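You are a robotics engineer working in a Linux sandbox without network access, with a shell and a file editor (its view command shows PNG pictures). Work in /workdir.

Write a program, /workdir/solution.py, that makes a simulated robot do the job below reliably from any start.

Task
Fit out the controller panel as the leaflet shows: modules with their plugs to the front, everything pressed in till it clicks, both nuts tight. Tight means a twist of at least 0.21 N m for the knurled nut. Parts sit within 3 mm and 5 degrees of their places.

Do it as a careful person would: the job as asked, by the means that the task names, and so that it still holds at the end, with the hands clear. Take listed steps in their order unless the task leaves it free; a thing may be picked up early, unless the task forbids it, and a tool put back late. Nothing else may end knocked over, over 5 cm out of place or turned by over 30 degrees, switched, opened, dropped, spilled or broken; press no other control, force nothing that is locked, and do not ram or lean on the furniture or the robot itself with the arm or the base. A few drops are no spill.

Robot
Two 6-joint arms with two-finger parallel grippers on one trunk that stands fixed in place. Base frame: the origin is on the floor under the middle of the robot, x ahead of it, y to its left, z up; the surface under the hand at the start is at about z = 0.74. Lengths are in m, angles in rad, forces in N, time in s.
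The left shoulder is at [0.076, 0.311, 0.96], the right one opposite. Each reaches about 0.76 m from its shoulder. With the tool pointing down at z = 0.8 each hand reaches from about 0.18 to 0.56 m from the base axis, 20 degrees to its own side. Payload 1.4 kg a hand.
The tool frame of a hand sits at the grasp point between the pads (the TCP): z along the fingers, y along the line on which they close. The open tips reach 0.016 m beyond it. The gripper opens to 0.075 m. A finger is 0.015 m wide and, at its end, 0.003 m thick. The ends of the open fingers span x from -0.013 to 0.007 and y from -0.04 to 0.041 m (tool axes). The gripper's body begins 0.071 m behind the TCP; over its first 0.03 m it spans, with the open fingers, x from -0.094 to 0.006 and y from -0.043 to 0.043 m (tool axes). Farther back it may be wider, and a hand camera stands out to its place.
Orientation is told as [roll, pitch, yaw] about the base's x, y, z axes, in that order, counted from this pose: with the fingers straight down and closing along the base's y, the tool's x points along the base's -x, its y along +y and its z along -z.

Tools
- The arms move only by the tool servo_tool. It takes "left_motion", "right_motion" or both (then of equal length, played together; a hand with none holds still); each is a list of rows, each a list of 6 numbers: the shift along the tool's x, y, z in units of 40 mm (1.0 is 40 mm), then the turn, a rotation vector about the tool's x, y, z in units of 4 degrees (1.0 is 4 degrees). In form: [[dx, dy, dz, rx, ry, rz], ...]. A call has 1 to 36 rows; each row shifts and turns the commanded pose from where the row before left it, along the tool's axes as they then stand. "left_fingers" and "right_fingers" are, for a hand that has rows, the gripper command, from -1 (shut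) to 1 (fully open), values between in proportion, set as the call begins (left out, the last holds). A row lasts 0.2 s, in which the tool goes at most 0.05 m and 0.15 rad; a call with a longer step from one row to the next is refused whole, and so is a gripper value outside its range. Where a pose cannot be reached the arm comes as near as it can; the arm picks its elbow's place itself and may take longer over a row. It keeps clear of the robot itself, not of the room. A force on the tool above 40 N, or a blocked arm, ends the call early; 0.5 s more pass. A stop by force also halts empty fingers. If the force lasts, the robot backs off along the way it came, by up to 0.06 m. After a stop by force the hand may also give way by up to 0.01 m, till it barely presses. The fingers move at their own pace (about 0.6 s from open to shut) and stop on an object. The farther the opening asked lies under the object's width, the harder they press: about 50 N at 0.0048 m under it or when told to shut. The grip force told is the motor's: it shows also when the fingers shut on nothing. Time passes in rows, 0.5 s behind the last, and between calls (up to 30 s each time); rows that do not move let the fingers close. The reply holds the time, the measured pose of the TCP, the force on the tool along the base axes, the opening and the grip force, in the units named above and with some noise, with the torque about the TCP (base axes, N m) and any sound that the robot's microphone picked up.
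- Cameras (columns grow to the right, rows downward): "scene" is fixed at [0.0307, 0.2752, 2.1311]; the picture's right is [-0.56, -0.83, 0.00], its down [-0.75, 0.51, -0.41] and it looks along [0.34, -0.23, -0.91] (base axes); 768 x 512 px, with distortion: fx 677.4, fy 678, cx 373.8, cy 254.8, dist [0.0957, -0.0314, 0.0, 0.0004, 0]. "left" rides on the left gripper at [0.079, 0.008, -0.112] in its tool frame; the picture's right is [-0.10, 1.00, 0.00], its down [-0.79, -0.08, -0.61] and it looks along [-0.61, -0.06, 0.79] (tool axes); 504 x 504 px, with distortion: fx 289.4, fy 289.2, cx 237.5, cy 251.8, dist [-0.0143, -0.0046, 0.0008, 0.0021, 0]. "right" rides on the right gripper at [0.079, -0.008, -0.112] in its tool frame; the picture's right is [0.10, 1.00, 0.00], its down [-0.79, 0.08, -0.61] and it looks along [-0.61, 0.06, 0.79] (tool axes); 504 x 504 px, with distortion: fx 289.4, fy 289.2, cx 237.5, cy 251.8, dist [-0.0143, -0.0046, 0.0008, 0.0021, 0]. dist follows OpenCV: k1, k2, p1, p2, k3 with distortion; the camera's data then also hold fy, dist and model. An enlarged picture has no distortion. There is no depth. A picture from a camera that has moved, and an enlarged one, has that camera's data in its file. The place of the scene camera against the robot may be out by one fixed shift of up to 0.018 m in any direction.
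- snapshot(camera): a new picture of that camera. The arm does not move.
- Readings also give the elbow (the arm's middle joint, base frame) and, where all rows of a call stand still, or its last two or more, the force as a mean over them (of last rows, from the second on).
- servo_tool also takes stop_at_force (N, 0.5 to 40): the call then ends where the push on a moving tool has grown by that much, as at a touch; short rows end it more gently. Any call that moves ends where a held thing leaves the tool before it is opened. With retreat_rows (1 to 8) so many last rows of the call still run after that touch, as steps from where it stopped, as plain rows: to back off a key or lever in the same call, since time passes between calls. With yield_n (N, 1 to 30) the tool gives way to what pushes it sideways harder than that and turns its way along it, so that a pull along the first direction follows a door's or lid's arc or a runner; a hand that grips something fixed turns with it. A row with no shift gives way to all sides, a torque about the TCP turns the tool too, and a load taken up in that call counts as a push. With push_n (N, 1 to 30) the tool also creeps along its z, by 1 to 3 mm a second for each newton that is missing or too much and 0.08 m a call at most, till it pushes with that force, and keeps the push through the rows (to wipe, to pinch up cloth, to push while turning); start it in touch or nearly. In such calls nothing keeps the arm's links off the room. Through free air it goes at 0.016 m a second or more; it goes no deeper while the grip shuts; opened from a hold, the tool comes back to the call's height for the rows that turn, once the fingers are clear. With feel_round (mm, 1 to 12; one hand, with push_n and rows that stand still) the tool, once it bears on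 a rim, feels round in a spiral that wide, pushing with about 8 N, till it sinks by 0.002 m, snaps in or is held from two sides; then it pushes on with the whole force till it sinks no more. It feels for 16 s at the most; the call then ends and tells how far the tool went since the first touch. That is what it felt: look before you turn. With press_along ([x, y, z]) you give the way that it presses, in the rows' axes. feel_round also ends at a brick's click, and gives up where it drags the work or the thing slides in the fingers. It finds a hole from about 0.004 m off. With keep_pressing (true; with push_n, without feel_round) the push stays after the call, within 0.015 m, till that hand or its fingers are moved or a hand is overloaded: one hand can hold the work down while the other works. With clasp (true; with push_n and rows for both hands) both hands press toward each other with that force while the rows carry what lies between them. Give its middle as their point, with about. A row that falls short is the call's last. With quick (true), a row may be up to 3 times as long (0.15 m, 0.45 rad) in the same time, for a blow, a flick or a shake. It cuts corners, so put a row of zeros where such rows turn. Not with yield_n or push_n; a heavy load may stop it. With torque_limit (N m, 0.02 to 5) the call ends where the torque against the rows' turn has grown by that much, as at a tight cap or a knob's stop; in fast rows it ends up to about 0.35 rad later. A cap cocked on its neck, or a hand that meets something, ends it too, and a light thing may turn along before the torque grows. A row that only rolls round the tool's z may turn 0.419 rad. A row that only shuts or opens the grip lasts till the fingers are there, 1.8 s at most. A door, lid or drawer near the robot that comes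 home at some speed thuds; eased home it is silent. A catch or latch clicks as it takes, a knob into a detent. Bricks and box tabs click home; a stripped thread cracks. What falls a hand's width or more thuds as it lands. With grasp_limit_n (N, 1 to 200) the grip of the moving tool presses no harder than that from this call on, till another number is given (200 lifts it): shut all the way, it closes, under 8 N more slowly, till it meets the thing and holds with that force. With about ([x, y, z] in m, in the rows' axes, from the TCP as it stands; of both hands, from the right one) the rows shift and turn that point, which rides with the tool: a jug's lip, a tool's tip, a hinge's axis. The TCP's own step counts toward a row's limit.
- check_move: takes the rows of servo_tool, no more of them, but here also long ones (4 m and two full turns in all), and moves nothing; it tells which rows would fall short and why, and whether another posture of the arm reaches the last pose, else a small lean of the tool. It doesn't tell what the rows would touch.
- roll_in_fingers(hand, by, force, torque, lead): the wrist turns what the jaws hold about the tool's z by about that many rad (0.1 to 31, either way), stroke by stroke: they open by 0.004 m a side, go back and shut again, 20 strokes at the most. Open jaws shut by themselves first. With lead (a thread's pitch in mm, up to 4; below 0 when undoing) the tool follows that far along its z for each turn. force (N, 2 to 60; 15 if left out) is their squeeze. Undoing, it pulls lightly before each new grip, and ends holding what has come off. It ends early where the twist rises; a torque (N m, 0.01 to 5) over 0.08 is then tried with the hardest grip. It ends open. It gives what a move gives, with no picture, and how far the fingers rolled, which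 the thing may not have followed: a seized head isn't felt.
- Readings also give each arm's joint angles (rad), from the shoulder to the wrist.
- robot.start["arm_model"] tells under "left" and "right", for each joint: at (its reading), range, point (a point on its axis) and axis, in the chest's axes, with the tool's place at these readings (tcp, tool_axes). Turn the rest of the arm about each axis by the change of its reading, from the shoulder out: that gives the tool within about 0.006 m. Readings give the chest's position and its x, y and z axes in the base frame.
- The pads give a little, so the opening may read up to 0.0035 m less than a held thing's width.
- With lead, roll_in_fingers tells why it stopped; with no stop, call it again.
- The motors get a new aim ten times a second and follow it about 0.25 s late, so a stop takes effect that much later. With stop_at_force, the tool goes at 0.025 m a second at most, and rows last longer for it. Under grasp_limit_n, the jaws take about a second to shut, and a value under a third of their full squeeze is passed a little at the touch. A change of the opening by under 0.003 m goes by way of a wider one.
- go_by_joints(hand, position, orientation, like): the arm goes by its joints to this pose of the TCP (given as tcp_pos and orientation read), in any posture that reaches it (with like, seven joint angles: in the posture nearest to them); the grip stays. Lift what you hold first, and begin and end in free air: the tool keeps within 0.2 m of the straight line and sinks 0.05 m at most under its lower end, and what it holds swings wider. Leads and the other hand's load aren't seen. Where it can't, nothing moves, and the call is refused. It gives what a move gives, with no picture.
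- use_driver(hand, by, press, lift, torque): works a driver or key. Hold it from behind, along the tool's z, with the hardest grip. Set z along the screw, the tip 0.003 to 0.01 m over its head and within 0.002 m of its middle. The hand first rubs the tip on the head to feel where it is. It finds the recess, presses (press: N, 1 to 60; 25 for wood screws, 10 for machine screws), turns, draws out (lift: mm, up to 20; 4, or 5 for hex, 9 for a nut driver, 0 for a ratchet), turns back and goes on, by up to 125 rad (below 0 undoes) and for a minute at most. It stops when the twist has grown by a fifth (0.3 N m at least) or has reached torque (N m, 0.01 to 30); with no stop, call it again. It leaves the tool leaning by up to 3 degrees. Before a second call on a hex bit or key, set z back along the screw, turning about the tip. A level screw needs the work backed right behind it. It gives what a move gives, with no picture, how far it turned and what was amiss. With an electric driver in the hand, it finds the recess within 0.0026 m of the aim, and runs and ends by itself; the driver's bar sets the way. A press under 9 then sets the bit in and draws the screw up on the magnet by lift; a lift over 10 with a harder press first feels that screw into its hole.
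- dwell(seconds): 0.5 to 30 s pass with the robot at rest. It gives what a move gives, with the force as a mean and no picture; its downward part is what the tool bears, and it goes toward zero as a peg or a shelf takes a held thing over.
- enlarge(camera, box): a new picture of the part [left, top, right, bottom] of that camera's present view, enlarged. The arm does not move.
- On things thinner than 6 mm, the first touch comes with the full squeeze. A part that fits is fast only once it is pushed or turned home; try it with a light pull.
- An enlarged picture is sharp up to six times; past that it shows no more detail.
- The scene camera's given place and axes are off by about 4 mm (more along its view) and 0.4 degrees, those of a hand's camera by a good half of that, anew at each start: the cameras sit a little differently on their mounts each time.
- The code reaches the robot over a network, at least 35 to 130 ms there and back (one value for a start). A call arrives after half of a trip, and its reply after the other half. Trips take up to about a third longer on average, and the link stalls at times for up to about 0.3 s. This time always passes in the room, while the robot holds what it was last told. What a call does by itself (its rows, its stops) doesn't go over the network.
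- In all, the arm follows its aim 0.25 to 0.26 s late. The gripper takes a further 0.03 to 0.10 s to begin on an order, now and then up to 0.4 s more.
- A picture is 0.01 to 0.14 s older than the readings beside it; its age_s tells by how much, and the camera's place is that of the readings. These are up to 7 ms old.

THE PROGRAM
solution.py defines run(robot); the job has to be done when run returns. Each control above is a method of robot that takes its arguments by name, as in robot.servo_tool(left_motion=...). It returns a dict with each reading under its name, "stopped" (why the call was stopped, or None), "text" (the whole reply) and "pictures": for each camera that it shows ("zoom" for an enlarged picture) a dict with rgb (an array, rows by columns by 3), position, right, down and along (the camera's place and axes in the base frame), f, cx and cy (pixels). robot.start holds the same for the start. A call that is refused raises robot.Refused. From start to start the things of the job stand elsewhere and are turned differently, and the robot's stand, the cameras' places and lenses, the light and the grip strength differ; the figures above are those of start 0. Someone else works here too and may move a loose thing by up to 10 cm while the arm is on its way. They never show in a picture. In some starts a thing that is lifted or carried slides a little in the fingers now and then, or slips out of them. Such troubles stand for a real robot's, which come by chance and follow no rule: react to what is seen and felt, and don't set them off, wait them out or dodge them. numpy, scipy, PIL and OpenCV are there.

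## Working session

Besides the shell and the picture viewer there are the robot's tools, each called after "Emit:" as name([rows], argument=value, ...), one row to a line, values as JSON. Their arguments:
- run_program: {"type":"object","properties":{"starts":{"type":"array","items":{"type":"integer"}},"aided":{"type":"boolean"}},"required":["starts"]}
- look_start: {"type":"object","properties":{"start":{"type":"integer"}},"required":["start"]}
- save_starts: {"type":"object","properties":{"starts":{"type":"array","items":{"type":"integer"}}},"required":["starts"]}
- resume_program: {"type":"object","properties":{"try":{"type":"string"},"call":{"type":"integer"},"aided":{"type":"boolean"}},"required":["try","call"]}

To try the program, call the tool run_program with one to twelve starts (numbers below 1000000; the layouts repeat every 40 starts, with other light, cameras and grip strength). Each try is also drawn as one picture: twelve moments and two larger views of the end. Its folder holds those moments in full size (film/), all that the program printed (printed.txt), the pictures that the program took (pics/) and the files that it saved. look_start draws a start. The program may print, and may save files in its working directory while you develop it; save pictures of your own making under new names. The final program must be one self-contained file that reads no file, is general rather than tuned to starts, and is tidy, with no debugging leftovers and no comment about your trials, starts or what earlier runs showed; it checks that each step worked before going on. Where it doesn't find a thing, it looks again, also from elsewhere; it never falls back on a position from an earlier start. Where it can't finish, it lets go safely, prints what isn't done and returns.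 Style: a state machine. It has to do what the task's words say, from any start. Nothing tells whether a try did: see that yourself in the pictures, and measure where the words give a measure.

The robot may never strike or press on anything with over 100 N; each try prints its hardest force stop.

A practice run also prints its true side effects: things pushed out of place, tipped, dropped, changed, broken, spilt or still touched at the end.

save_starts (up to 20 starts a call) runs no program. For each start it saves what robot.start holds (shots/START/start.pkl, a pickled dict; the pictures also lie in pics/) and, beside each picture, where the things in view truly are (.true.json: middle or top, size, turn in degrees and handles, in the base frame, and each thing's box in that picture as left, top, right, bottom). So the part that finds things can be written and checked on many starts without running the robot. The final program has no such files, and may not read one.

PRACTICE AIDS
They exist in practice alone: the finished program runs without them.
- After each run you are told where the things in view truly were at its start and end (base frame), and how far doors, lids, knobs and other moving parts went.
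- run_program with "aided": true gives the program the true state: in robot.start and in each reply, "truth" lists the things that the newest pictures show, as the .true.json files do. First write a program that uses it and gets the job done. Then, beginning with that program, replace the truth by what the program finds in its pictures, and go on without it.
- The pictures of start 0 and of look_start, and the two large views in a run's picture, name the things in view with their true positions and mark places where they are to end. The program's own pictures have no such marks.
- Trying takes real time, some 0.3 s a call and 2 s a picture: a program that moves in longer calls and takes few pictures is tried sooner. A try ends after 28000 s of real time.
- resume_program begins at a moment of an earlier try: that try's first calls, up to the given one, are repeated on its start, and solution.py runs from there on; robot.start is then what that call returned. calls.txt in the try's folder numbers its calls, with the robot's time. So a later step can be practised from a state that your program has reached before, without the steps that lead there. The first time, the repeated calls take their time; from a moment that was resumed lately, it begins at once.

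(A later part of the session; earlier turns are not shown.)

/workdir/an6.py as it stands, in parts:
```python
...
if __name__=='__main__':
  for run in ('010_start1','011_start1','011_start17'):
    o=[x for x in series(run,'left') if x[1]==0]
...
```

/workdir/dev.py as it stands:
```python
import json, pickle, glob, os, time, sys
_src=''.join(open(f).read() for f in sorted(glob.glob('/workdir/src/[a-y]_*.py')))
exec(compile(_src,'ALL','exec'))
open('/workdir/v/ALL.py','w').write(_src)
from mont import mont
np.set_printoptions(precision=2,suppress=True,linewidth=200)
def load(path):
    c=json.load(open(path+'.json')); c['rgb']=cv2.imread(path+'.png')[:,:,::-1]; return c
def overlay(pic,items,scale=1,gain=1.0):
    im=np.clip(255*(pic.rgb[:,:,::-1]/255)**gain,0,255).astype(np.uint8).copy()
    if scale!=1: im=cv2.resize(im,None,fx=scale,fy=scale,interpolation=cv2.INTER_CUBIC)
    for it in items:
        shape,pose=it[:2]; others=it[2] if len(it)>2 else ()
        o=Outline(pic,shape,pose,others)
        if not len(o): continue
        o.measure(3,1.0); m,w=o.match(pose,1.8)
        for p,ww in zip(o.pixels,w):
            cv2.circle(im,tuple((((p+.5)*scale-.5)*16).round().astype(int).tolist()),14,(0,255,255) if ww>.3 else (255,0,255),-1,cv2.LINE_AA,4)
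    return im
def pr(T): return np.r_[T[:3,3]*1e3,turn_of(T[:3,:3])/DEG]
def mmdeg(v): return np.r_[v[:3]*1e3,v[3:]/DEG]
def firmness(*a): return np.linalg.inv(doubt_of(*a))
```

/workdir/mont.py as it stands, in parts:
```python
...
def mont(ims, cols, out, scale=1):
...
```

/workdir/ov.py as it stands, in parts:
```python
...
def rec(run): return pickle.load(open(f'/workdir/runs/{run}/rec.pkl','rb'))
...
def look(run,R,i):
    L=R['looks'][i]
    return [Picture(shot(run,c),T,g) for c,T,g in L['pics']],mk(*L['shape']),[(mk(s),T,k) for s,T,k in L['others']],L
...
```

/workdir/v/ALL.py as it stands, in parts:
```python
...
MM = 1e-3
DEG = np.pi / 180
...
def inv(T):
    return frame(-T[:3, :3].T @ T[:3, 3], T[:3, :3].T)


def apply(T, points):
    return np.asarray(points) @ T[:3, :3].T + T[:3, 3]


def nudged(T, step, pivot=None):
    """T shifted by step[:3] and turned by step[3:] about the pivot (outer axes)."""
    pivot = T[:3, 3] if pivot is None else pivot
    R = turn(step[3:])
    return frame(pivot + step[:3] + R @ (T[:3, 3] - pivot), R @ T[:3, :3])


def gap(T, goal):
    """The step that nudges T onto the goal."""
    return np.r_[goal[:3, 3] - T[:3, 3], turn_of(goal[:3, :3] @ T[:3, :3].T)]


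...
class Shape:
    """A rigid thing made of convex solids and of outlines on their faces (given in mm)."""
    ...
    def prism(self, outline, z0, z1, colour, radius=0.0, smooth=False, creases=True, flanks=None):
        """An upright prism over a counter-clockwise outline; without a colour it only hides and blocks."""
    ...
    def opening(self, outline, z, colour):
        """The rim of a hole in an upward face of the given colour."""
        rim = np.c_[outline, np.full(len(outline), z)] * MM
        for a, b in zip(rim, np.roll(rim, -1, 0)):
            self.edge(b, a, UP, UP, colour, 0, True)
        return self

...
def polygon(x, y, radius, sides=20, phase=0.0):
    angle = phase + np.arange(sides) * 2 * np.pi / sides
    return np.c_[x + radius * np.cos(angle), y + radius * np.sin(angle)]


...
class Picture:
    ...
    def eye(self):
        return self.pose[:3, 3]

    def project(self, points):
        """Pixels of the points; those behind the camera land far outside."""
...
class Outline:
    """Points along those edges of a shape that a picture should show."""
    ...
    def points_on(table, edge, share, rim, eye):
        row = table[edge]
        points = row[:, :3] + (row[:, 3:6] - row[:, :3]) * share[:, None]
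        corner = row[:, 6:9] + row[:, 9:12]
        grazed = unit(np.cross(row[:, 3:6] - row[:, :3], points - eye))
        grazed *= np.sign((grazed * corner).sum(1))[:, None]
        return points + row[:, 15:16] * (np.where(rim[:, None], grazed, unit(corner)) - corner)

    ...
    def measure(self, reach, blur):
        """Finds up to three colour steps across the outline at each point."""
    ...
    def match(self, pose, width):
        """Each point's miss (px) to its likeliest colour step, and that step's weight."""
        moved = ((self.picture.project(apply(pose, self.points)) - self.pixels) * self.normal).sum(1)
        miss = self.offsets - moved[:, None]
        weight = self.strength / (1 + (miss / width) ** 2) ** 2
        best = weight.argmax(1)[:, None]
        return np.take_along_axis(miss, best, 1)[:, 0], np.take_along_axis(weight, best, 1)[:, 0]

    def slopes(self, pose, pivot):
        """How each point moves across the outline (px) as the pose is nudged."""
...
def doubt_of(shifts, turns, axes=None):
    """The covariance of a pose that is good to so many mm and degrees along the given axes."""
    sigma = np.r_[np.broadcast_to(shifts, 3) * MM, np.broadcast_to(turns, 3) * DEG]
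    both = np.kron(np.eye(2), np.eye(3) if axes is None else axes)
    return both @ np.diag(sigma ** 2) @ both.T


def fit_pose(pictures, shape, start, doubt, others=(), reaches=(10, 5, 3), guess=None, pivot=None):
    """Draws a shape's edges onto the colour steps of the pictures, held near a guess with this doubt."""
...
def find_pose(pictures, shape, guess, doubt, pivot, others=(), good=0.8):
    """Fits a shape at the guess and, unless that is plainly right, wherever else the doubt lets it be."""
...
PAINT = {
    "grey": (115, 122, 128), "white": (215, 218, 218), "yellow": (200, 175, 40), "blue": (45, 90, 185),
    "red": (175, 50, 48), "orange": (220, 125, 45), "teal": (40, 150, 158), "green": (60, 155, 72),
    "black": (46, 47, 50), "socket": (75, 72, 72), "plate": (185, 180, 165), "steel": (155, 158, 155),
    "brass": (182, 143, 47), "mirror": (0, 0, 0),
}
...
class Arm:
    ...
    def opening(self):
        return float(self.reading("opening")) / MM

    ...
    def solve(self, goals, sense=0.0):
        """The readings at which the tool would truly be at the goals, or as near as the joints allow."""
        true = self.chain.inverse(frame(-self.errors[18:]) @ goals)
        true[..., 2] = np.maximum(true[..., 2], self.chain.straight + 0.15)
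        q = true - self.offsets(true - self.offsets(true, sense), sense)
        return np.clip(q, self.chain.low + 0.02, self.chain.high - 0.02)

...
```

View /workdir/v/a.png

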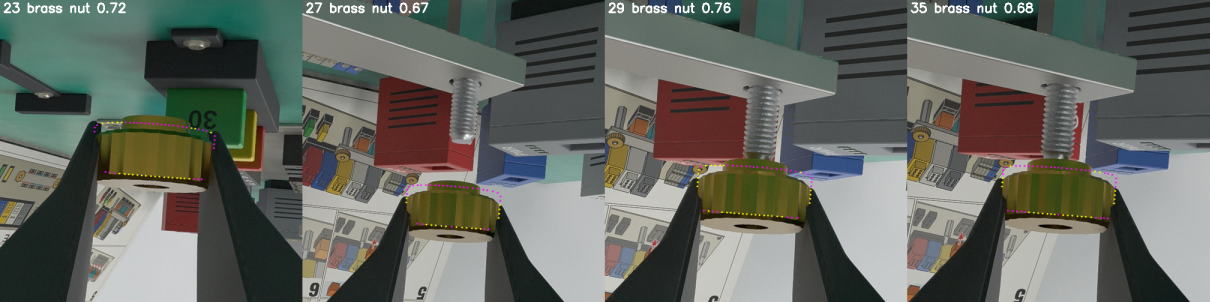

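```bash
cd /workdir; cat src/b_vis.py; cat ov.py
```

```text
# ---------------------------------------------------------------- shapes

class Shape:
    """A rigid thing made of convex solids and of outlines on their faces (given in mm)."""

    def __init__(self):
        self.solids = []
        self.paints = []
        self.edges = []

    def prism(self, outline, z0, z1, colour, radius=0.0, smooth=False, creases=True, flanks=None):
        """An upright prism over a counter-clockwise outline; without a colour it only hides and blocks."""
        flanks = flanks or colour
        outline = np.asarray(outline, float)
        low = np.c_[outline, np.full(len(outline), z0)] * MM
        high = np.c_[outline, np.full(len(outline), z1)] * MM
        along = np.roll(low, -1, 0) - low
        sides = unit(np.c_[along[:, 1], -along[:, 0], along[:, 2]])
        normals = np.vstack([sides, UP, -UP])
        offsets = np.r_[(sides * low).sum(1), z1 * MM, -z0 * MM]
        self.solids.append((normals, offsets, np.vstack([low, high])))
        self.paints.append(colour)
        if colour is not None:
            for i in range(len(outline)):
                j = (i + 1) % len(outline)
                self.edge(high[i], high[j], sides[i], UP, colour, radius, creases)
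                self.edge(low[i], low[j], sides[i], -UP, flanks, radius, creases)
                self.edge(low[j], high[j], sides[i], sides[j], flanks,
                          0 if smooth else radius, creases and not smooth)
        return self

    def box(self, x, y, z, colour, **look):
        return self.prism(rectangle(x, y), z[0], z[1], colour, **look)

    def hull(self, points):
        points = np.asarray(points, float) * MM
        planes = np.unique(ConvexHull(points).equations.round(7), axis=0)
        self.solids.append((planes[:, :3], -planes[:, 3], points))
        self.paints.append(None)
        return self

    def opening(self, outline, z, colour):
        """The rim of a hole in an upward face of the given colour."""
        rim = np.c_[outline, np.full(len(outline), z)] * MM
        for a, b in zip(rim, np.roll(rim, -1, 0)):
            self.edge(b, a, UP, UP, colour, 0, True)
        return self

    def joined(self, other, pose):
        """This shape with another fixed to it."""
        both, R = Shape(), pose[:3, :3]
        both.solids = self.solids + [(normals @ R.T, offsets + normals @ R.T @ pose[:3, 3], apply(pose, corners))
                                     for normals, offsets, corners in other.solids]
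        both.paints = self.paints + other.paints
        both.edges = self.edges + [np.r_[apply(pose, row[:3]), apply(pose, row[3:6]), R @ row[6:9], R @ row[9:12],
                                         row[12:]] for row in other.edges]
        return both

    def edge(self, a, b, face, other_face, colour, radius, crease):
        self.edges.append(np.r_[a, b, face, other_face, colour, radius * MM, crease])

    def table(self):
        return np.array(self.edges, float)

    def corners(self):
        return np.vstack([solid[2] for solid in self.solids])

    def skin(self):
        """Points all over the solids, closer together on the small ones."""
        skin = []
        for _, _, corners in self.solids:
            spacing = np.clip(np.linalg.norm(np.ptp(corners, axis=0)) / 14, 3 * MM, 9 * MM)
            shares = np.array([(i, j, 16 - i - j) for i in range(17) for j in range(17 - i)]) / 16
            points = (shares @ corners[ConvexHull(corners).simplices]).reshape(-1, 3)
            cells = (points / (spacing * np.array([1, 0.5, 1]))).round()
            skin += [corners, points[np.unique(cells, axis=0, return_index=True)[1]]]
        return np.vstack(skin)

    def hides(self, eye, points, slack=0.0):
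        """Which of the points lie behind or inside a solid, seen from the eye (own axes)."""
        rays = points - eye
        hidden = np.zeros(len(points), bool)
        for normals, offsets, _ in self.solids:
            room = offsets + slack - normals @ eye
            rate = rays @ normals.T
            reach = room / np.where(np.abs(rate) < 1e-12, 1e-12, rate)
            enter = np.where(rate < 0, reach, 0).max(1)
            leave = np.where(rate >= 0, reach, 1).min(1)
            hidden |= (enter < leave) & (enter < 1)
        return hidden

    def top_under(self, point):
        """The height of the highest upright solid under or over a point (own axes), or 0."""
        return max([0.0] + [corners[:, 2].max() for normals, offsets, corners in self.solids
                            if (normals[:-2] @ point < offsets[:-2]).all()])


def rectangle(x, y):
    return np.array([[x[0], y[0]], [x[1], y[0]], [x[1], y[1]], [x[0], y[1]]], float)


def polygon(x, y, radius, sides=20, phase=0.0):
    angle = phase + np.arange(sides) * 2 * np.pi / sides
    return np.c_[x + radius * np.cos(angle), y + radius * np.sin(angle)]


def around(middle, half):
    return middle - half, middle + half


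# ---------------------------------------------------------------- pictures

class Picture:
    """A camera picture with its lens and its pose; a coarser grain widens the search for edges in it."""

    def __init__(self, shot, pose=None, grain=1.0):
        self.rgb = np.asarray(shot["rgb"], np.float32)
        self.grain = grain
        axes = np.array([shot["right"], shot["down"], shot["along"]], float).T
        self.pose = frame(shot["position"], Rotation.from_matrix(axes).as_matrix()) if pose is None else pose
        self.focal = np.array([shot["f"], shot.get("fy", shot["f"])], float)
        self.centre = np.array([shot["cx"], shot["cy"]], float)
        self.dist = np.array(shot.get("dist", np.zeros(5)), float)
        self.size = np.array(self.rgb.shape[1::-1])

    @property
    def eye(self):
        return self.pose[:3, 3]

    def project(self, points):
        """Pixels of the points; those behind the camera land far outside."""
        local = (np.asarray(points) - self.eye) @ self.pose[:3, :3]
        xy = local[..., :2] / np.maximum(local[..., 2:], 1e-3)
        x, y = xy[..., 0], xy[..., 1]
        r2 = np.minimum(x * x + y * y, 1.8)
        k1, k2, p1, p2, k3 = self.dist
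        gain = 1 + r2 * (k1 + r2 * (k2 + r2 * k3))
        x0, y0 = np.clip(x, -1.3, 1.3), np.clip(y, -1.3, 1.3)
        bent = np.stack([x * gain + 2 * p1 * x0 * y0 + p2 * (r2 + 2 * x0 * x0),
                         y * gain + 2 * p2 * x0 * y0 + p1 * (r2 + 2 * y0 * y0)], -1)
        return np.where(local[..., 2:] > 0.01, bent * self.focal + self.centre, -1e4)

    def rays(self, pixels):
        matrix = np.array([[self.focal[0], 0, self.centre[0]], [0, self.focal[1], self.centre[1]], [0, 0, 1]])
        xy = cv2.undistortPoints(np.asarray(pixels, float).reshape(-1, 1, 2), matrix, self.dist)[:, 0]
        return unit(np.c_[xy, np.ones(len(xy))] @ self.pose[:3, :3].T)

    def inside(self, pixels, margin=3):
        return ((pixels > margin) & (pixels < self.size - 1 - margin)).all(-1)

    def sample(self, pixels, image=None):
        flat = np.asarray(pixels, np.float32).reshape(-1, 2)
        count = len(flat)
        flat = np.vstack([flat, np.zeros((-count % 1024 or (count == 0) * 1024, 2), np.float32)])
        image = self.rgb if image is None else image
        out = cv2.remap(image, flat.reshape(-1, 1024, 2), None, cv2.INTER_LINEAR, borderMode=cv2.BORDER_REPLICATE)
        return out.reshape((-1,) + image.shape[2:])[:count].reshape(np.shape(pixels)[:-1] + image.shape[2:])


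def likeness(seen, colour):
    """How well (0 to 1) a seen colour fits a paint under unknown shading. A mirror may show any colour."""
    colour = np.asarray(colour, np.float32)
    shade = np.clip((seen * colour).sum(-1) / ((colour * colour).sum(-1) + 1), 0.3, 1.45)
    miss = np.linalg.norm(seen - shade[..., None] * colour, axis=-1)
    return np.where(colour.any(-1), 1 / (1 + (miss / (14 + 0.17 * np.linalg.norm(seen, axis=-1))) ** 4), 0.7)


class Outline:
    """Points along those edges of a shape that a picture should show."""

    def __init__(self, picture, shape, pose, others=(), spacing=7.0, limit=700):
        self.picture = picture
        table = shape.table
        eye = apply(inv(pose), picture.eye)
        sight = unit(eye - (table[:, :3] + table[:, 3:6]) / 2)
        facing = np.c_[(table[:, 6:9] * sight).sum(1), (table[:, 9:12] * sight).sum(1)]
        rim = (facing.max(1) > 0) & (facing.min(1) <= 0)
        crease = (facing.min(1) > 0.08) & (table[:, 16] > 0)
        ends = picture.project(apply(pose, table[:, :6].reshape(-1, 2, 3)))
        length = np.minimum(np.linalg.norm(ends[:, 1] - ends[:, 0], axis=1), 1500)
        counts = np.where(rim | crease, np.maximum(np.round(length / spacing - 0.3), length > 2.5), 0).astype(int)
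        edge = np.repeat(np.arange(len(table)), counts)
        share = (np.arange(len(edge)) - np.repeat(np.cumsum(counts) - counts, counts) + 0.7) / (counts[edge] + 0.4)
        points = self.points_on(table, edge, share, rim[edge], eye)
        keep = np.flatnonzero(picture.inside(picture.project(apply(pose, points)), 4))
        keep = keep[np.linspace(0, len(keep) - 1, min(len(keep), 2 * limit)).astype(int)]
        near = points[keep] + unit(eye - points[keep]) * (0.4 * MM + 3 * table[edge[keep], 15:16])
        shown = ~shape.hides(eye, near, -0.05 * MM)
        for other, other_pose, slack in others:
            back = inv(other_pose)
            shown &= ~other.hides(apply(back, picture.eye), apply(back @ pose, near), slack)
        keep = keep[shown]
        keep = keep[np.linspace(0, len(keep) - 1, min(len(keep), limit)).astype(int)]
        self.edge, self.share, self.rim, self.points = edge[keep], share[keep], rim[edge[keep]], points[keep]
        row = table[self.edge]
        self.colour = row[:, 12:15]
        self.trust = np.where((self.rim | (row[:, 15] == 0)) & self.colour.any(1), 1.0, 0.4)
        self.span = np.minimum(length[self.edge] / np.maximum(counts[self.edge], 1), spacing)
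        along = unit(row[:, 3:6] - row[:, :3])
        self.pixels = picture.project(apply(pose, self.points))
        self.along = unit(picture.project(apply(pose, self.points + along * 1e-4)) - self.pixels)
        self.normal = self.along[:, ::-1] * [1, -1]
        outward = np.where(self.rim[:, None], row[:, 6:9] + row[:, 9:12], np.cross(along, row[:, 6:9]))
        side = ((picture.project(apply(pose, self.points + outward * 1e-4)) - self.pixels) * self.normal).sum(1)
        self.normal *= np.where(side < 0, -1, 1)[:, None]

    @staticmethod
    def points_on(table, edge, share, rim, eye):
        row = table[edge]
        points = row[:, :3] + (row[:, 3:6] - row[:, :3]) * share[:, None]
        corner = row[:, 6:9] + row[:, 9:12]
        grazed = unit(np.cross(row[:, 3:6] - row[:, :3], points - eye))
        grazed *= np.sign((grazed * corner).sum(1))[:, None]
        return points + row[:, 15:16] * (np.where(rim[:, None], grazed, unit(corner)) - corner)

    def __len__(self):
        return len(self.points)

    def measure(self, reach, blur):
        """Finds up to three colour steps across the outline at each point."""
        steps = np.arange(-reach - 5, reach + 6)
        slide = np.linspace(-0.4, 0.4, 5)[None, :, None] * self.span[:, None, None] * self.along[:, None, :]
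        grid = (self.pixels[:, None, :] + slide)[:, None] + steps[None, :, None, None] * self.normal[:, None, None, :]
        profile = self.picture.sample(grid).mean(2)
        slope = np.linalg.norm(ndimage.gaussian_filter1d(profile, blur, axis=1, order=1), axis=2)
        level = ndimage.gaussian_filter1d(np.linalg.norm(profile, axis=2), 2.5, axis=1)
        contrast = slope / (level + 90)
        strength = contrast ** 2 / (contrast ** 2 + 0.012 ** 2) * (0.55 + np.minimum(contrast / 0.2, 0.45))
        strength *= np.roll(likeness(profile, self.colour[:, None, :]), 3, axis=1)
        peak = (slope >= np.roll(slope, 1, 1)) & (slope > np.roll(slope, -1, 1)) & (np.abs(steps) <= reach)
        strength *= peak & self.picture.inside(grid[:, :, 2], 1)
        best = np.argsort(-strength, axis=1)[:, :3].clip(1, len(steps) - 2)
        before, at, after = (np.take_along_axis(slope, best + k, 1) for k in (-1, 0, 1))
        fine = np.clip(0.5 * (before - after) / np.minimum(before - 2 * at + after, -1e-6), -0.5, 0.5)
        self.offsets = steps[best] + fine
        self.strength = np.take_along_axis(strength, best, 1)

    def match(self, pose, width):
        """Each point's miss (px) to its likeliest colour step, and that step's weight."""
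        moved = ((self.picture.project(apply(pose, self.points)) - self.pixels) * self.normal).sum(1)
        miss = self.offsets - moved[:, None]
        weight = self.strength / (1 + (miss / width) ** 2) ** 2
        best = weight.argmax(1)[:, None]
        return np.take_along_axis(miss, best, 1)[:, 0], np.take_along_axis(weight, best, 1)[:, 0]

    def slopes(self, pose, pivot):
        """How each point moves across the outline (px) as the pose is nudged."""
        points = apply(pose, self.points)
        here = self.picture.project(points)
        by_shift = np.stack([((self.picture.project(points + d) - here) * self.normal).sum(1)
                             for d in np.eye(3) * 1e-5], 1) / 1e-5
        return np.c_[by_shift, np.cross(points - pivot, by_shift)]


class Fit:
    """A pose found in pictures: with the share of its outline that was met, and its uncertainty."""

    def __init__(self, pose, score=0.0, count=0, doubt=None):
        self.pose, self.score, self.count, self.doubt = pose, score, count, doubt


def doubt_of(shifts, turns, axes=None):
    """The covariance of a pose that is good to so many mm and degrees along the given axes."""
    sigma = np.r_[np.broadcast_to(shifts, 3) * MM, np.broadcast_to(turns, 3) * DEG]
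    both = np.kron(np.eye(2), np.eye(3) if axes is None else axes)
    return both @ np.diag(sigma ** 2) @ both.T


def fit_pose(pictures, shape, start, doubt, others=(), reaches=(10, 5, 3), guess=None, pivot=None):
    """Draws a shape's edges onto the colour steps of the pictures, held near a guess with this doubt."""
    prior = np.linalg.inv(doubt)
    guess = start if guess is None else guess
    anchor = np.zeros(3) if pivot is None else apply(inv(guess), pivot)
    pose = start
    for reach in reaches:
        outlines = [o for o in (Outline(p, shape, pose, others) for p in pictures) if len(o)]
        if sum(map(len, outlines)) < 12:
            return Fit(pose)
        for outline in outlines:
            outline.measure(round(reach * outline.picture.grain), 1.0 if reach < 8 else 1.3)
        for width in np.geomspace(0.8 * reach, max(1.0, 0.2 * reach), 6):
            centre = apply(pose, anchor)
            away = np.r_[apply(guess, anchor) - centre, gap(pose, guess)[3:]]
            normal, pull = prior.copy(), prior @ away
            for outline in outlines:
                miss, weight = outline.match(pose, width * outline.picture.grain)
                slopes = outline.slopes(pose, centre)
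                weighted = slopes.T * (weight * outline.trust / (1.0 + 0.5 * width ** 2) / outline.picture.grain)
                normal += weighted @ slopes
                pull += weighted @ miss
            pose = nudged(pose, np.linalg.solve(normal, pull), centre)
    met = np.concatenate([np.minimum(o.match(pose, 1.8 * o.picture.grain)[1] / 0.45, 1) * o.trust for o in outlines])
    score = met.sum() / sum(o.trust.sum() for o in outlines)
    return Fit(pose, score, len(met), np.linalg.inv(normal))


def sweep(picture, shape, guesses, doubt, pivot, others=(), keep=3):
    """Slides the guesses across the picture as far as the doubt allows; gives the poses that match best."""
    tried = []
    for guess in guesses:
        outline = Outline(picture, shape, guess, others, limit=200)
        if len(outline) < 12:
            continue
        root = np.linalg.cholesky(doubt)
        points = apply(guess, outline.points)
        moves = np.array([picture.project(apply(nudged(np.eye(4), 0.1 * step, pivot), points)) - outline.pixels
                          for step in root.T]) / 0.1
        drift = moves.mean(1)
        _, sizes, ways = np.linalg.svd((moves - drift[:, None]).reshape(6, -1).T, full_matrices=False)
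        radius = np.clip(3 * np.linalg.norm(drift, 2), 5, 70)
        count = min(3, int(sizes[0] / np.sqrt(len(points)) / max(1.5, radius / 15)))
        for share in np.linspace(-2, 2, 2 * count + 1) if count else [0]:
            step = root @ (share * (ways[0] - np.linalg.pinv(drift.T) @ drift.T @ ways[0]))
            tried.append((nudged(guess, step, pivot), root @ np.linalg.pinv(drift.T), radius))
    if not tried:
        return []
    radius = max(entry[2] for entry in tried)
    scale = max(1.0, radius / 22)
    smooth = cv2.GaussianBlur(picture.rgb, (0, 0), 1.1 * scale)
    level = np.linalg.norm(smooth, axis=2)[..., None] + 90
    dx, dy = (cv2.Sobel(smooth, cv2.CV_32F, *d, scale=scale / 8) / level for d in ((1, 0), (0, 1)))
    tensor = np.dstack([(dx * dx).sum(2), (dx * dy).sum(2), (dy * dy).sum(2)])
    ticks = np.arange(-radius, radius + 0.1, 1.5 * scale)
    slides = np.stack(np.meshgrid(ticks, ticks), -1)
    paints, found = {}, []
    for pose, follow, _ in tried:
        outline = Outline(picture, shape, pose, others, limit=200)
        if len(outline) < 12:
            continue
        spots = outline.pixels + slides[:, :, None, :]
        nx, ny = outline.normal.T
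        t = picture.sample(spots, tensor)
        across = t[..., 0] * nx * nx + 2 * t[..., 1] * nx * ny + t[..., 2] * ny * ny
        vote = np.maximum(3 * across - 2 * (t[..., 0] + t[..., 2]), 0)
        vote = np.sqrt(vote / (vote + 0.035 ** 2)) * picture.inside(spots, 0)
        for colour in np.unique(outline.colour, axis=0):
            if tuple(colour) not in paints:
                paints[tuple(colour)] = likeness(smooth, colour).astype(np.float32)
            own = (outline.colour == colour).all(1)
            inner = spots[:, :, own] - outline.normal[own] * (1.5 + 1.5 * scale)
            vote[:, :, own] *= picture.sample(inner, paints[tuple(colour)])
        score = (vote * outline.trust).sum(2) / (outline.trust.sum() + 8)
        for row, column in np.argwhere((score == ndimage.maximum_filter(score, 7)) & (score > 0.6 * score.max())):
            found.append((score[row, column], nudged(pose, follow @ slides[row, column], pivot)))
    return [pose for _, pose in sorted(found, key=lambda entry: -entry[0])[:keep]]


def find_pose(pictures, shape, guess, doubt, pivot, others=(), good=0.8):
    """Fits a shape at the guess and, unless that is plainly right, wherever else the doubt lets it be."""
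    best = fit_pose(pictures, shape, guess, doubt, others, pivot=pivot)
    if best.score < good:
        for start in sweep(pictures[0], shape, [guess], doubt, pivot, others):
            fit = fit_pose(pictures, shape, start, doubt, others, (12, 7, 4, 3), guess, pivot)
            best = fit if fit.score > best.score else best
    return best
"""ov.py RUN look1 look2 ... : overlays of logged fits; 'c12' shows the picture of call 12"""
from dev import *
def rec(run): return pickle.load(open(f'/workdir/runs/{run}/rec.pkl','rb'))
_M={}
def shot(run,call):
    if run not in _M:
        calls=[i+1 for i,(n,k,r) in enumerate(rec(run)['rec']) if r.get('pictures')]
        files=sorted((f for f in glob.glob(f'/workdir/runs/{run}/pics/*.png') if '/000_' not in f),key=lambda f:int(os.path.basename(f).split('_')[0]))
        _M[run]=dict(zip(calls[::-1],files[::-1]))
    return load(_M[run][call][:-4])
def mk(solids,edges=()):
    s=Shape();s.solids=list(solids);s.edges=list(edges);return s
def look(run,R,i):
    L=R['looks'][i]
    return [Picture(shot(run,c),T,g) for c,T,g in L['pics']],mk(*L['shape']),[(mk(s),T,k) for s,T,k in L['others']],L
if __name__=='__main__':
    ims=[];cols=4;scale=.75
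    for a in sys.argv[1:]:
        if '_' in a: run=a;R=rec(run)
        elif a[0]=='s': scale=float(a[1:])
        elif a[0]=='n': cols=int(a[1:])
        elif a[0]=='c':
            im=(255*(shot(run,int(a[1:]))['rgb'][:,:,::-1]/255)**.75).astype(np.uint8).copy();cv2.putText(im,a,(5,20),0,.7,(255,255,255),2);ims.append(im)
        else:
            pics,S,O,L=look(run,R,int(a))
            for p in pics:
                im=overlay(p,[(S,L['pose'],O)],gain=.75);cv2.putText(im,f"{a} {L['name']} {L['score']:.2f}",(5,20),0,.7,(255,255,255),2);ims.append(im)
    mont(ims,min(cols,len(ims)),'/workdir/v/a.png',scale)
```

```bash
cd /workdir; cat > t6.py <<'E'
from ov import *
ims=[]
for run,idx in (('011_start1',(23,27,29)),('011_start6',None),('011_start7',None),('011_start10',None),('011_start18',None)):
    R=rec(run)
    if idx is None:
        idx=[i for i,l in enumerate(R['looks']) if l['name']=='brass nut' and np.linalg.norm(l['pivot']-l['others'][0][1][:3,3])<1e-6][:4:3]
    for i in idx:
        pics,S,O,L=look(run,R,i);tool=O[0][1];res=[]
        for p in (-24,-12,0,12,24):
            st=nudged(L['guess'],np.r_[0,0,0,tool[:3,1]*p*DEG],apply(L['guess'],(0,0,.0105)))
            f=find_pose(pics,S,st,doubt_of((3,.6,3),(.7,8,.7),tool[:3,:3]),tool[:3,3],O,good=1.1)
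            res.append(f)
        b=max(res,key=lambda f:f.score)
        print(run,i,f"{L['score']:.2f}",[(round(f.score,2),round(float(gap(L['guess'],f.pose)[3:]@tool[:3,1]/DEG))) for f in res],'best centre in tool',apply(inv(tool)@b.pose,(0,0,.0105))/MM,'was',apply(inv(tool)@L['pose'],(0,0,.0105))/MM)
        im=overlay(pics[0],[(S,b.pose,O)],gain=.75);cv2.putText(im,f"{run[4:]} {i} {b.score:.2f}",(5,20),0,.7,(255,255,255),2);ims.append(im)
mont(ims,4,'v/a.png',.6)
E
python t6.py | sed 's/np.float[0-9]*//g'
```

```text
011_start1 23 0.72 [((0.48), 0), ((0.46), -18), ((0.42), -3), ((0.72), 10), ((0.89), 1)] best centre in tool [-0.41  0.09 13.49] was [ 4.48 -0.15  8.7 ]
011_start1 27 0.67 [((0.76), -2), ((0.79), -3), ((0.76), -3), ((0.68), 16), ((0.69), 17)] best centre in tool [ 8.56 -0.04 10.6 ] was [ 7.65 -0.01 10.66]
011_start1 29 0.76 [((0.74), -3), ((0.79), -3), ((0.73), -3), ((0.79), -3), ((0.74), 4)] best centre in tool [ 5.24  0.23 12.26] was [ 7.51  0.04 10.71]
011_start6 25 0.55 [((0.55), 2), ((0.56), 0), ((0.6), 11), ((0.6), 18), ((0.6), 21)] best centre in tool [ 7.26 -0.09 12.44] was [ 2.08  0.1  13.29]
011_start6 30 0.60 [((0.49), -13), ((0.53), -13), ((0.59), -3), ((0.6), -7), ((0.51), 17)] best centre in tool [ 4.09 -0.18 12.65] was [ 7.61 -0.19 11.18]
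011_start7 79 0.62 [((0.46), -10), ((0.45), -9), ((0.55), 1), ((0.7), 11), ((0.58), 22)] best centre in tool [ 5.09  0.05 10.33] was [ 4.8  -0.11  9.09]
011_start7 85 0.55 [((0.52), -21), ((0.47), -3), ((0.46), -3), ((0.55), 11), ((0.75), 3)] best centre in tool [ 3.14 -0.11 10.21] was [ 4.56 -0.12  9.05]
011_start10 28 0.59 [((0.52), -3), ((0.59), 0), ((0.69), 0), ((0.6), 0), ((0.65), 17)] best centre in tool [ 3.25 -0.14  6.23] was [-0.44  0.02 12.46]
011_start10 33 0.63 [((0.5), -24), ((0.49), -1), ((0.66), 5), ((0.55), 17), ((0.74), 11)] best centre in tool [ 1.99  0.01 13.93] was [ 2.28  0.06 12.32]
011_start18 29 0.52 [((0.49), -3), ((0.5), 0), ((0.62), 4), ((0.67), 4), ((0.62), 17)] best centre in tool [2.74 0.01 9.2 ] was [ 0.54  0.17 11.57]
011_start18 34 0.75 [((0.57), -21), ((0.64), 0), ((0.65), 0), ((0.84), 0), ((0.7), 16)] best centre in tool [-0.62 -0.01 14.91] was [ 1.1  -0.   12.58]
```

View /workdir/v/a.png

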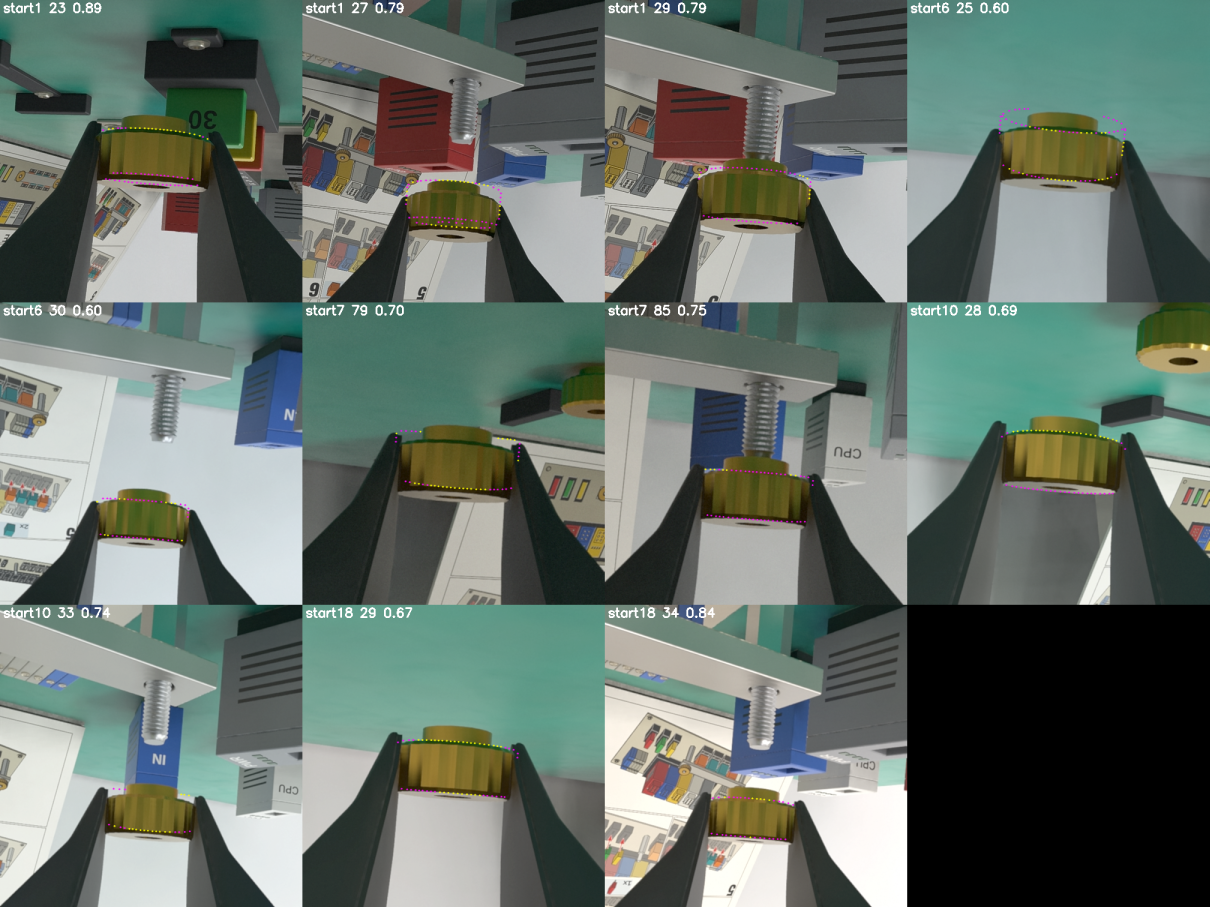

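```bash
cd /workdir; cat t4.py | head -50; cat > t7.py <<'E'
from ov import *
ims=[]
for run,i in (('011_start1',23),('011_start18',29),('011_start12',None),('011_start17',-3)):
    R=rec(run)
    if i is None: i=[i for i,l in enumerate(R['looks']) if l['name']=='brass nut' and np.linalg.norm(l['pivot']-l['others'][0][1][:3,3])<1e-6][-6]
    if i<0: i=[i for i,l in enumerate(R['looks']) if l['name']=='brass nut'][i]
    pics,S,O,L=look(run,R,i);p=pics[0];c=p.project(apply(L['pose'],(0,0,.008))).astype(int)
    im=(255*(p.rgb[max(0,c[1]-110):c[1]+110,max(0,c[0]-130):c[0]+130,::-1]/255)**.7).astype(np.uint8)
    ims.append(cv2.resize(im,(624,528),interpolation=cv2.INTER_CUBIC)[::-1,::-1])
mont(ims,2,'v/a.png',1)
E
python t7.py
```

```text
from ov import *
from scipy.optimize import least_squares
def seated(run,kind):
    R=rec(run);out=[];lines=open(f'runs/{run}/log.txt').read().split('\n')
    for i,l in enumerate(lines):
        if '== check' in l and kind in l and 'fit#' in lines[i+2]:
            k=int(lines[i+2].split('fit#')[1].split()[0]);off=np.array(lines[i+3].split('[')[2].strip(' ]').split(),float)
            if kind=='module' and abs(off[3])>4: continue
            pics,S,O,L=look(run,R,k);out.append((pics[0],raised(L['guess'],-MM),O,L['name'].split()[0]))
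    return out
def relay(p,paint):
    s=Shape().box(around(p[4],p[0]),around(0,p[1]),(p[5],p[2]),paint,radius=p[3]);return s
kind=sys.argv[1];V=sum((seated(f'010_start{s}',kind) for s in (0,1,3,5)),[]);print(len(V))
p0=np.array(dict(relay=[13.8,11,41,2,0,9.4],module=[28,14,64,1,0,10],plug=[12,9,22,1.6,0,6],fuse=[14.5,4.5,32,1.1,0,11])[kind],float)
p=p0.copy()
for it in range(3):
    A=[];b=[]
    for pic,T,O,c in V:
        o=Outline(pic,relay(p,PAINT[c]),T,O)
        if len(o)<10: continue
        o.measure(round((6 if it==0 else 3)*pic.grain),1.0);m,w=o.match(T,(3 if it==0 else 1.5)*pic.grain);eye=apply(inv(T),pic.eye);J=[]
        for k in range(6):
            q=p.copy();q[k]+=.05;pts=Outline.points_on(relay(q,PAINT[c]).table,o.edge,o.share,o.rim,eye)
            J.append(((pic.project(apply(T,pts))-o.pixels)*o.normal).sum(1)/.05)
        w=np.sqrt(w*o.trust);A.append(np.array(J).T*w[:,None]);b.append(m*w)
    A=np.vstack(A);b=np.concatenate(b);p+=np.linalg.solve(A.T@A+np.eye(6)*5,A.T@b);print(kind,p,np.sqrt(np.diag(np.linalg.inv(A.T@A+np.eye(6)*5))),b.std())
```

View /workdir/v/a.png

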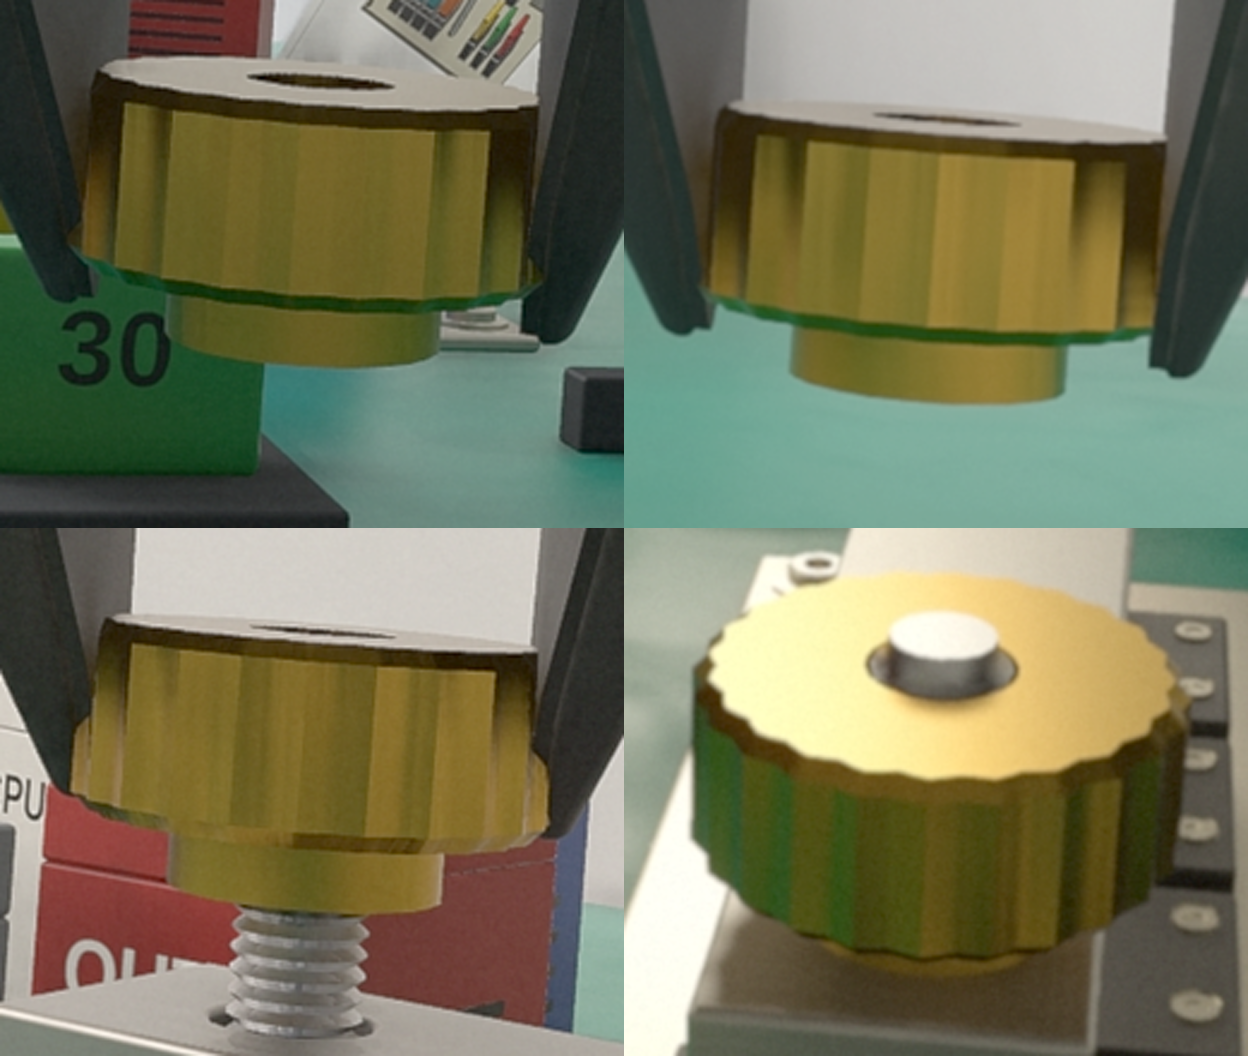

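```bash
cd /workdir; cat > t8.py <<'E'
from ov import *
def nut(p):
    Rt,H,Rb,zl,rc,rh,zb=p;paint=PAINT['brass']
    s=Shape().prism(polygon(0,0,Rt,24),7,H,paint,smooth=True)
    s.prism(polygon(0,0,Rb,24),zl,H-.9,paint,smooth=True,creases=False,flanks=PAINT['mirror'])
    s.prism(polygon(0,0,rc,16),zb,7,paint,smooth=True,creases=False)
    return s.opening(polygon(0,0,rh,12),H,paint)
p=np.array([13.0,15.7,13.8,5.6,8,4.2,0])
V=[]
for s in (1,6,7,10,12,17,18):
    run=f'011_start{s}';R=rec(run);k=0
    for i,l in enumerate(R['looks']):
        if l['name']!='brass nut': continue
        tool=l['others'][0][1];held=np.linalg.norm(l['pivot']-tool[:3,3])<1e-6
        stud=abs(np.sqrt(l['doubt'][0,0])-.7e-3)<1e-6
        if held and np.sqrt(np.trace(l['doubt'][:3,:3]))<2.5e-3: continue
        k+=stud
        if stud and k%5: continue
        pics,S,O,L=look(run,R,i)
        if held: D=doubt_of((4,.5,4),(.7,5,.7),tool[:3,:3]);g=L['guess']
        elif stud: D=doubt_of((.3,.3,2.5),.3);g=L['guess']
        else: D=doubt_of((3,3,.7),.5);g=L['pose']
        f=find_pose(pics,nut(p),g,D,g[:3,3],O,good=1.1)
        V.append(['held' if held else 'stud' if stud else 'table',pics[0],f.pose,g,D,O,f.score,L['score'],run,i])
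for kind in ('held','stud','table'): print(kind,[(round(v[7],2),round(v[6],2)) for v in V if v[0]==kind][:40])
V=[v for v in V if v[6]>.6]
for it in range(4):
    N=np.eye(7)*2;g=np.zeros(7);N[6,6]=1e6
    for v in V:
        kind,pic,T,G,D,O=v[:6]
        f=fit_pose([pic],nut(p),T,D,O,(4,3),G,G[:3,3]);T=v[2]=f.pose;v[6]=f.score
        o=Outline(pic,nut(p),T,O);o.measure(round(4*pic.grain),1.0);m,w=o.match(T,2*pic.grain);eye=apply(inv(T),pic.eye);J=[]
        for k in range(7):
            q=p.copy();q[k]+=.05;pts=Outline.points_on(nut(q).table,o.edge,o.share,o.rim,eye)
            J.append(((pic.project(apply(T,pts))-o.pixels)*o.normal).sum(1)/.05)
        J=np.array(J).T;B=o.slopes(T,T[:3,3]);w=w*o.trust/1.5/pic.grain
        P=np.linalg.inv(D);Hb=np.linalg.inv(B.T*w@B+P);C=J.T*w@B
        N+=J.T*w@J-C@Hb@C.T;g+=J.T*w@m-C@Hb@(B.T*w@m+P@gap(T,G))
    p+=np.linalg.solve(N,g);print(p,np.sqrt(np.diag(np.linalg.inv(N))))
ims=[]
for v in [v for v in V if v[0]=='held'][::4][:8]+[v for v in V if v[0]=='stud'][::20][:2]+[v for v in V if v[0]=='table'][::12][:2]:
    im=overlay(v[1],[(nut(p),v[2],v[5])],gain=.75);c=v[1].project(apply(v[2],(0,0,.008))).astype(int).clip(130,374);im=im[c[1]-110:c[1]+110,c[0]-130:c[0]+130].copy()
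    cv2.putText(im,f"{v[8][4:]} {v[9]} {v[6]:.2f}",(5,15),0,.5,(255,255,255),1);ims.append(im)
mont(ims,4,'v/a.png',1.15)
E
python t8.py | sed 's/np.float[0-9]*//g; s/(\([0-9.]*\))/\1/g'
```

```text
held [(0.72, 0.49), (0.93, 0.57), (0.93, 0.73), (0.92, 0.79), (0.93, 0.92), (0.85, 0.92), (0.55, 0.6), (0.64, 0.6), (0.78, 0.57), (0.89, 0.85), (0.95, 0.93), (0.62, 0.6), (0.66, 0.5), (0.48, 0.48), (0.69, 0.51), (0.44, 0.48), (0.44, 0.49), (0.43, 0.49), (0.48, 0.53), (0.41, 0.5), (0.72, 0.55), (0.44, 0.57), (0.72, 0.64), (0.57, 0.69), (0.95, 0.95), (0.94, 0.93), (0.59, 0.62), (0.54, 0.75), (0.89, 0.75), (0.95, 0.87), (0.92, 0.84), (0.59, 0.62), (0.83, 0.93), (0.91, 0.91), (0.93, 0.94), (0.57, 0.65), (0.79, 0.73), (0.85, 0.87), (0.96, 0.96), (0.52, 0.59)]
stud [(0.86, 0.97), (0.85, 0.96), (0.78, 0.87), (0.91, 0.91), (0.91, 0.9), (0.9, 0.92), (0.85, 0.88), (0.86, 0.96), (0.9, 0.98), (0.87, 0.93), (0.81, 0.85), (0.91, 0.89), (0.89, 0.9), (0.86, 0.92), (0.87, 0.95), (0.89, 0.96), (0.79, 0.92), (0.88, 0.89), (0.91, 0.92), (0.88, 0.94), (0.85, 0.89), (0.91, 0.88), (0.9, 0.97), (0.88, 0.98), (0.85, 0.92), (0.91, 0.97), (0.88, 0.95), (0.85, 0.9), (0.92, 0.93), (0.91, 0.95), (0.93, 0.94), (0.89, 0.98), (0.87, 0.93), (0.81, 0.77), (0.78, 0.83), (0.8, 0.83), (0.86, 0.88), (0.73, 0.8), (0.78, 0.86), (0.88, 0.98)]
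table [(0.95, 0.81), (0.85, 0.75), (0.97, 0.78), (0.93, 0.82), (0.95, 0.73), (0.71, 0.69), (0.97, 0.82), (0.88, 0.87), (0.94, 0.72), (0.88, 0.78), (0.03, 0.03), (0.95, 0.88), (0.91, 0.97), (0.94, 0.77), (0.72, 0.52), (0.94, 0.92), (0.87, 0.93), (0.98, 0.74), (0.97, 0.86), (0.96, 0.94), (0.91, 0.93), (0.92, 0.77), (0.96, 0.82), (0.92, 0.9), (0.86, 0.91), (0.96, 0.8), (0.72, 0.48), (0.95, 0.78), (0.89, 0.86)]
[12.88 15.44 13.79  5.38  7.9   4.34  0.  ] [0.01 0.03 0.01 0.03 0.04 0.01 0.  ]
[12.85 15.24 13.8   5.2   7.93  4.38  0.  ] [0.01 0.03 0.01 0.03 0.04 0.01 0.  ]
[12.84 15.14 13.82  5.1   7.98  4.38  0.  ] [0.01 0.03 0.01 0.03 0.04 0.01 0.  ]
[12.84 15.1  13.83  5.07  8.01  4.38  0.  ] [0.01 0.03 0.01 0.03 0.04 0.01 0.  ]
```

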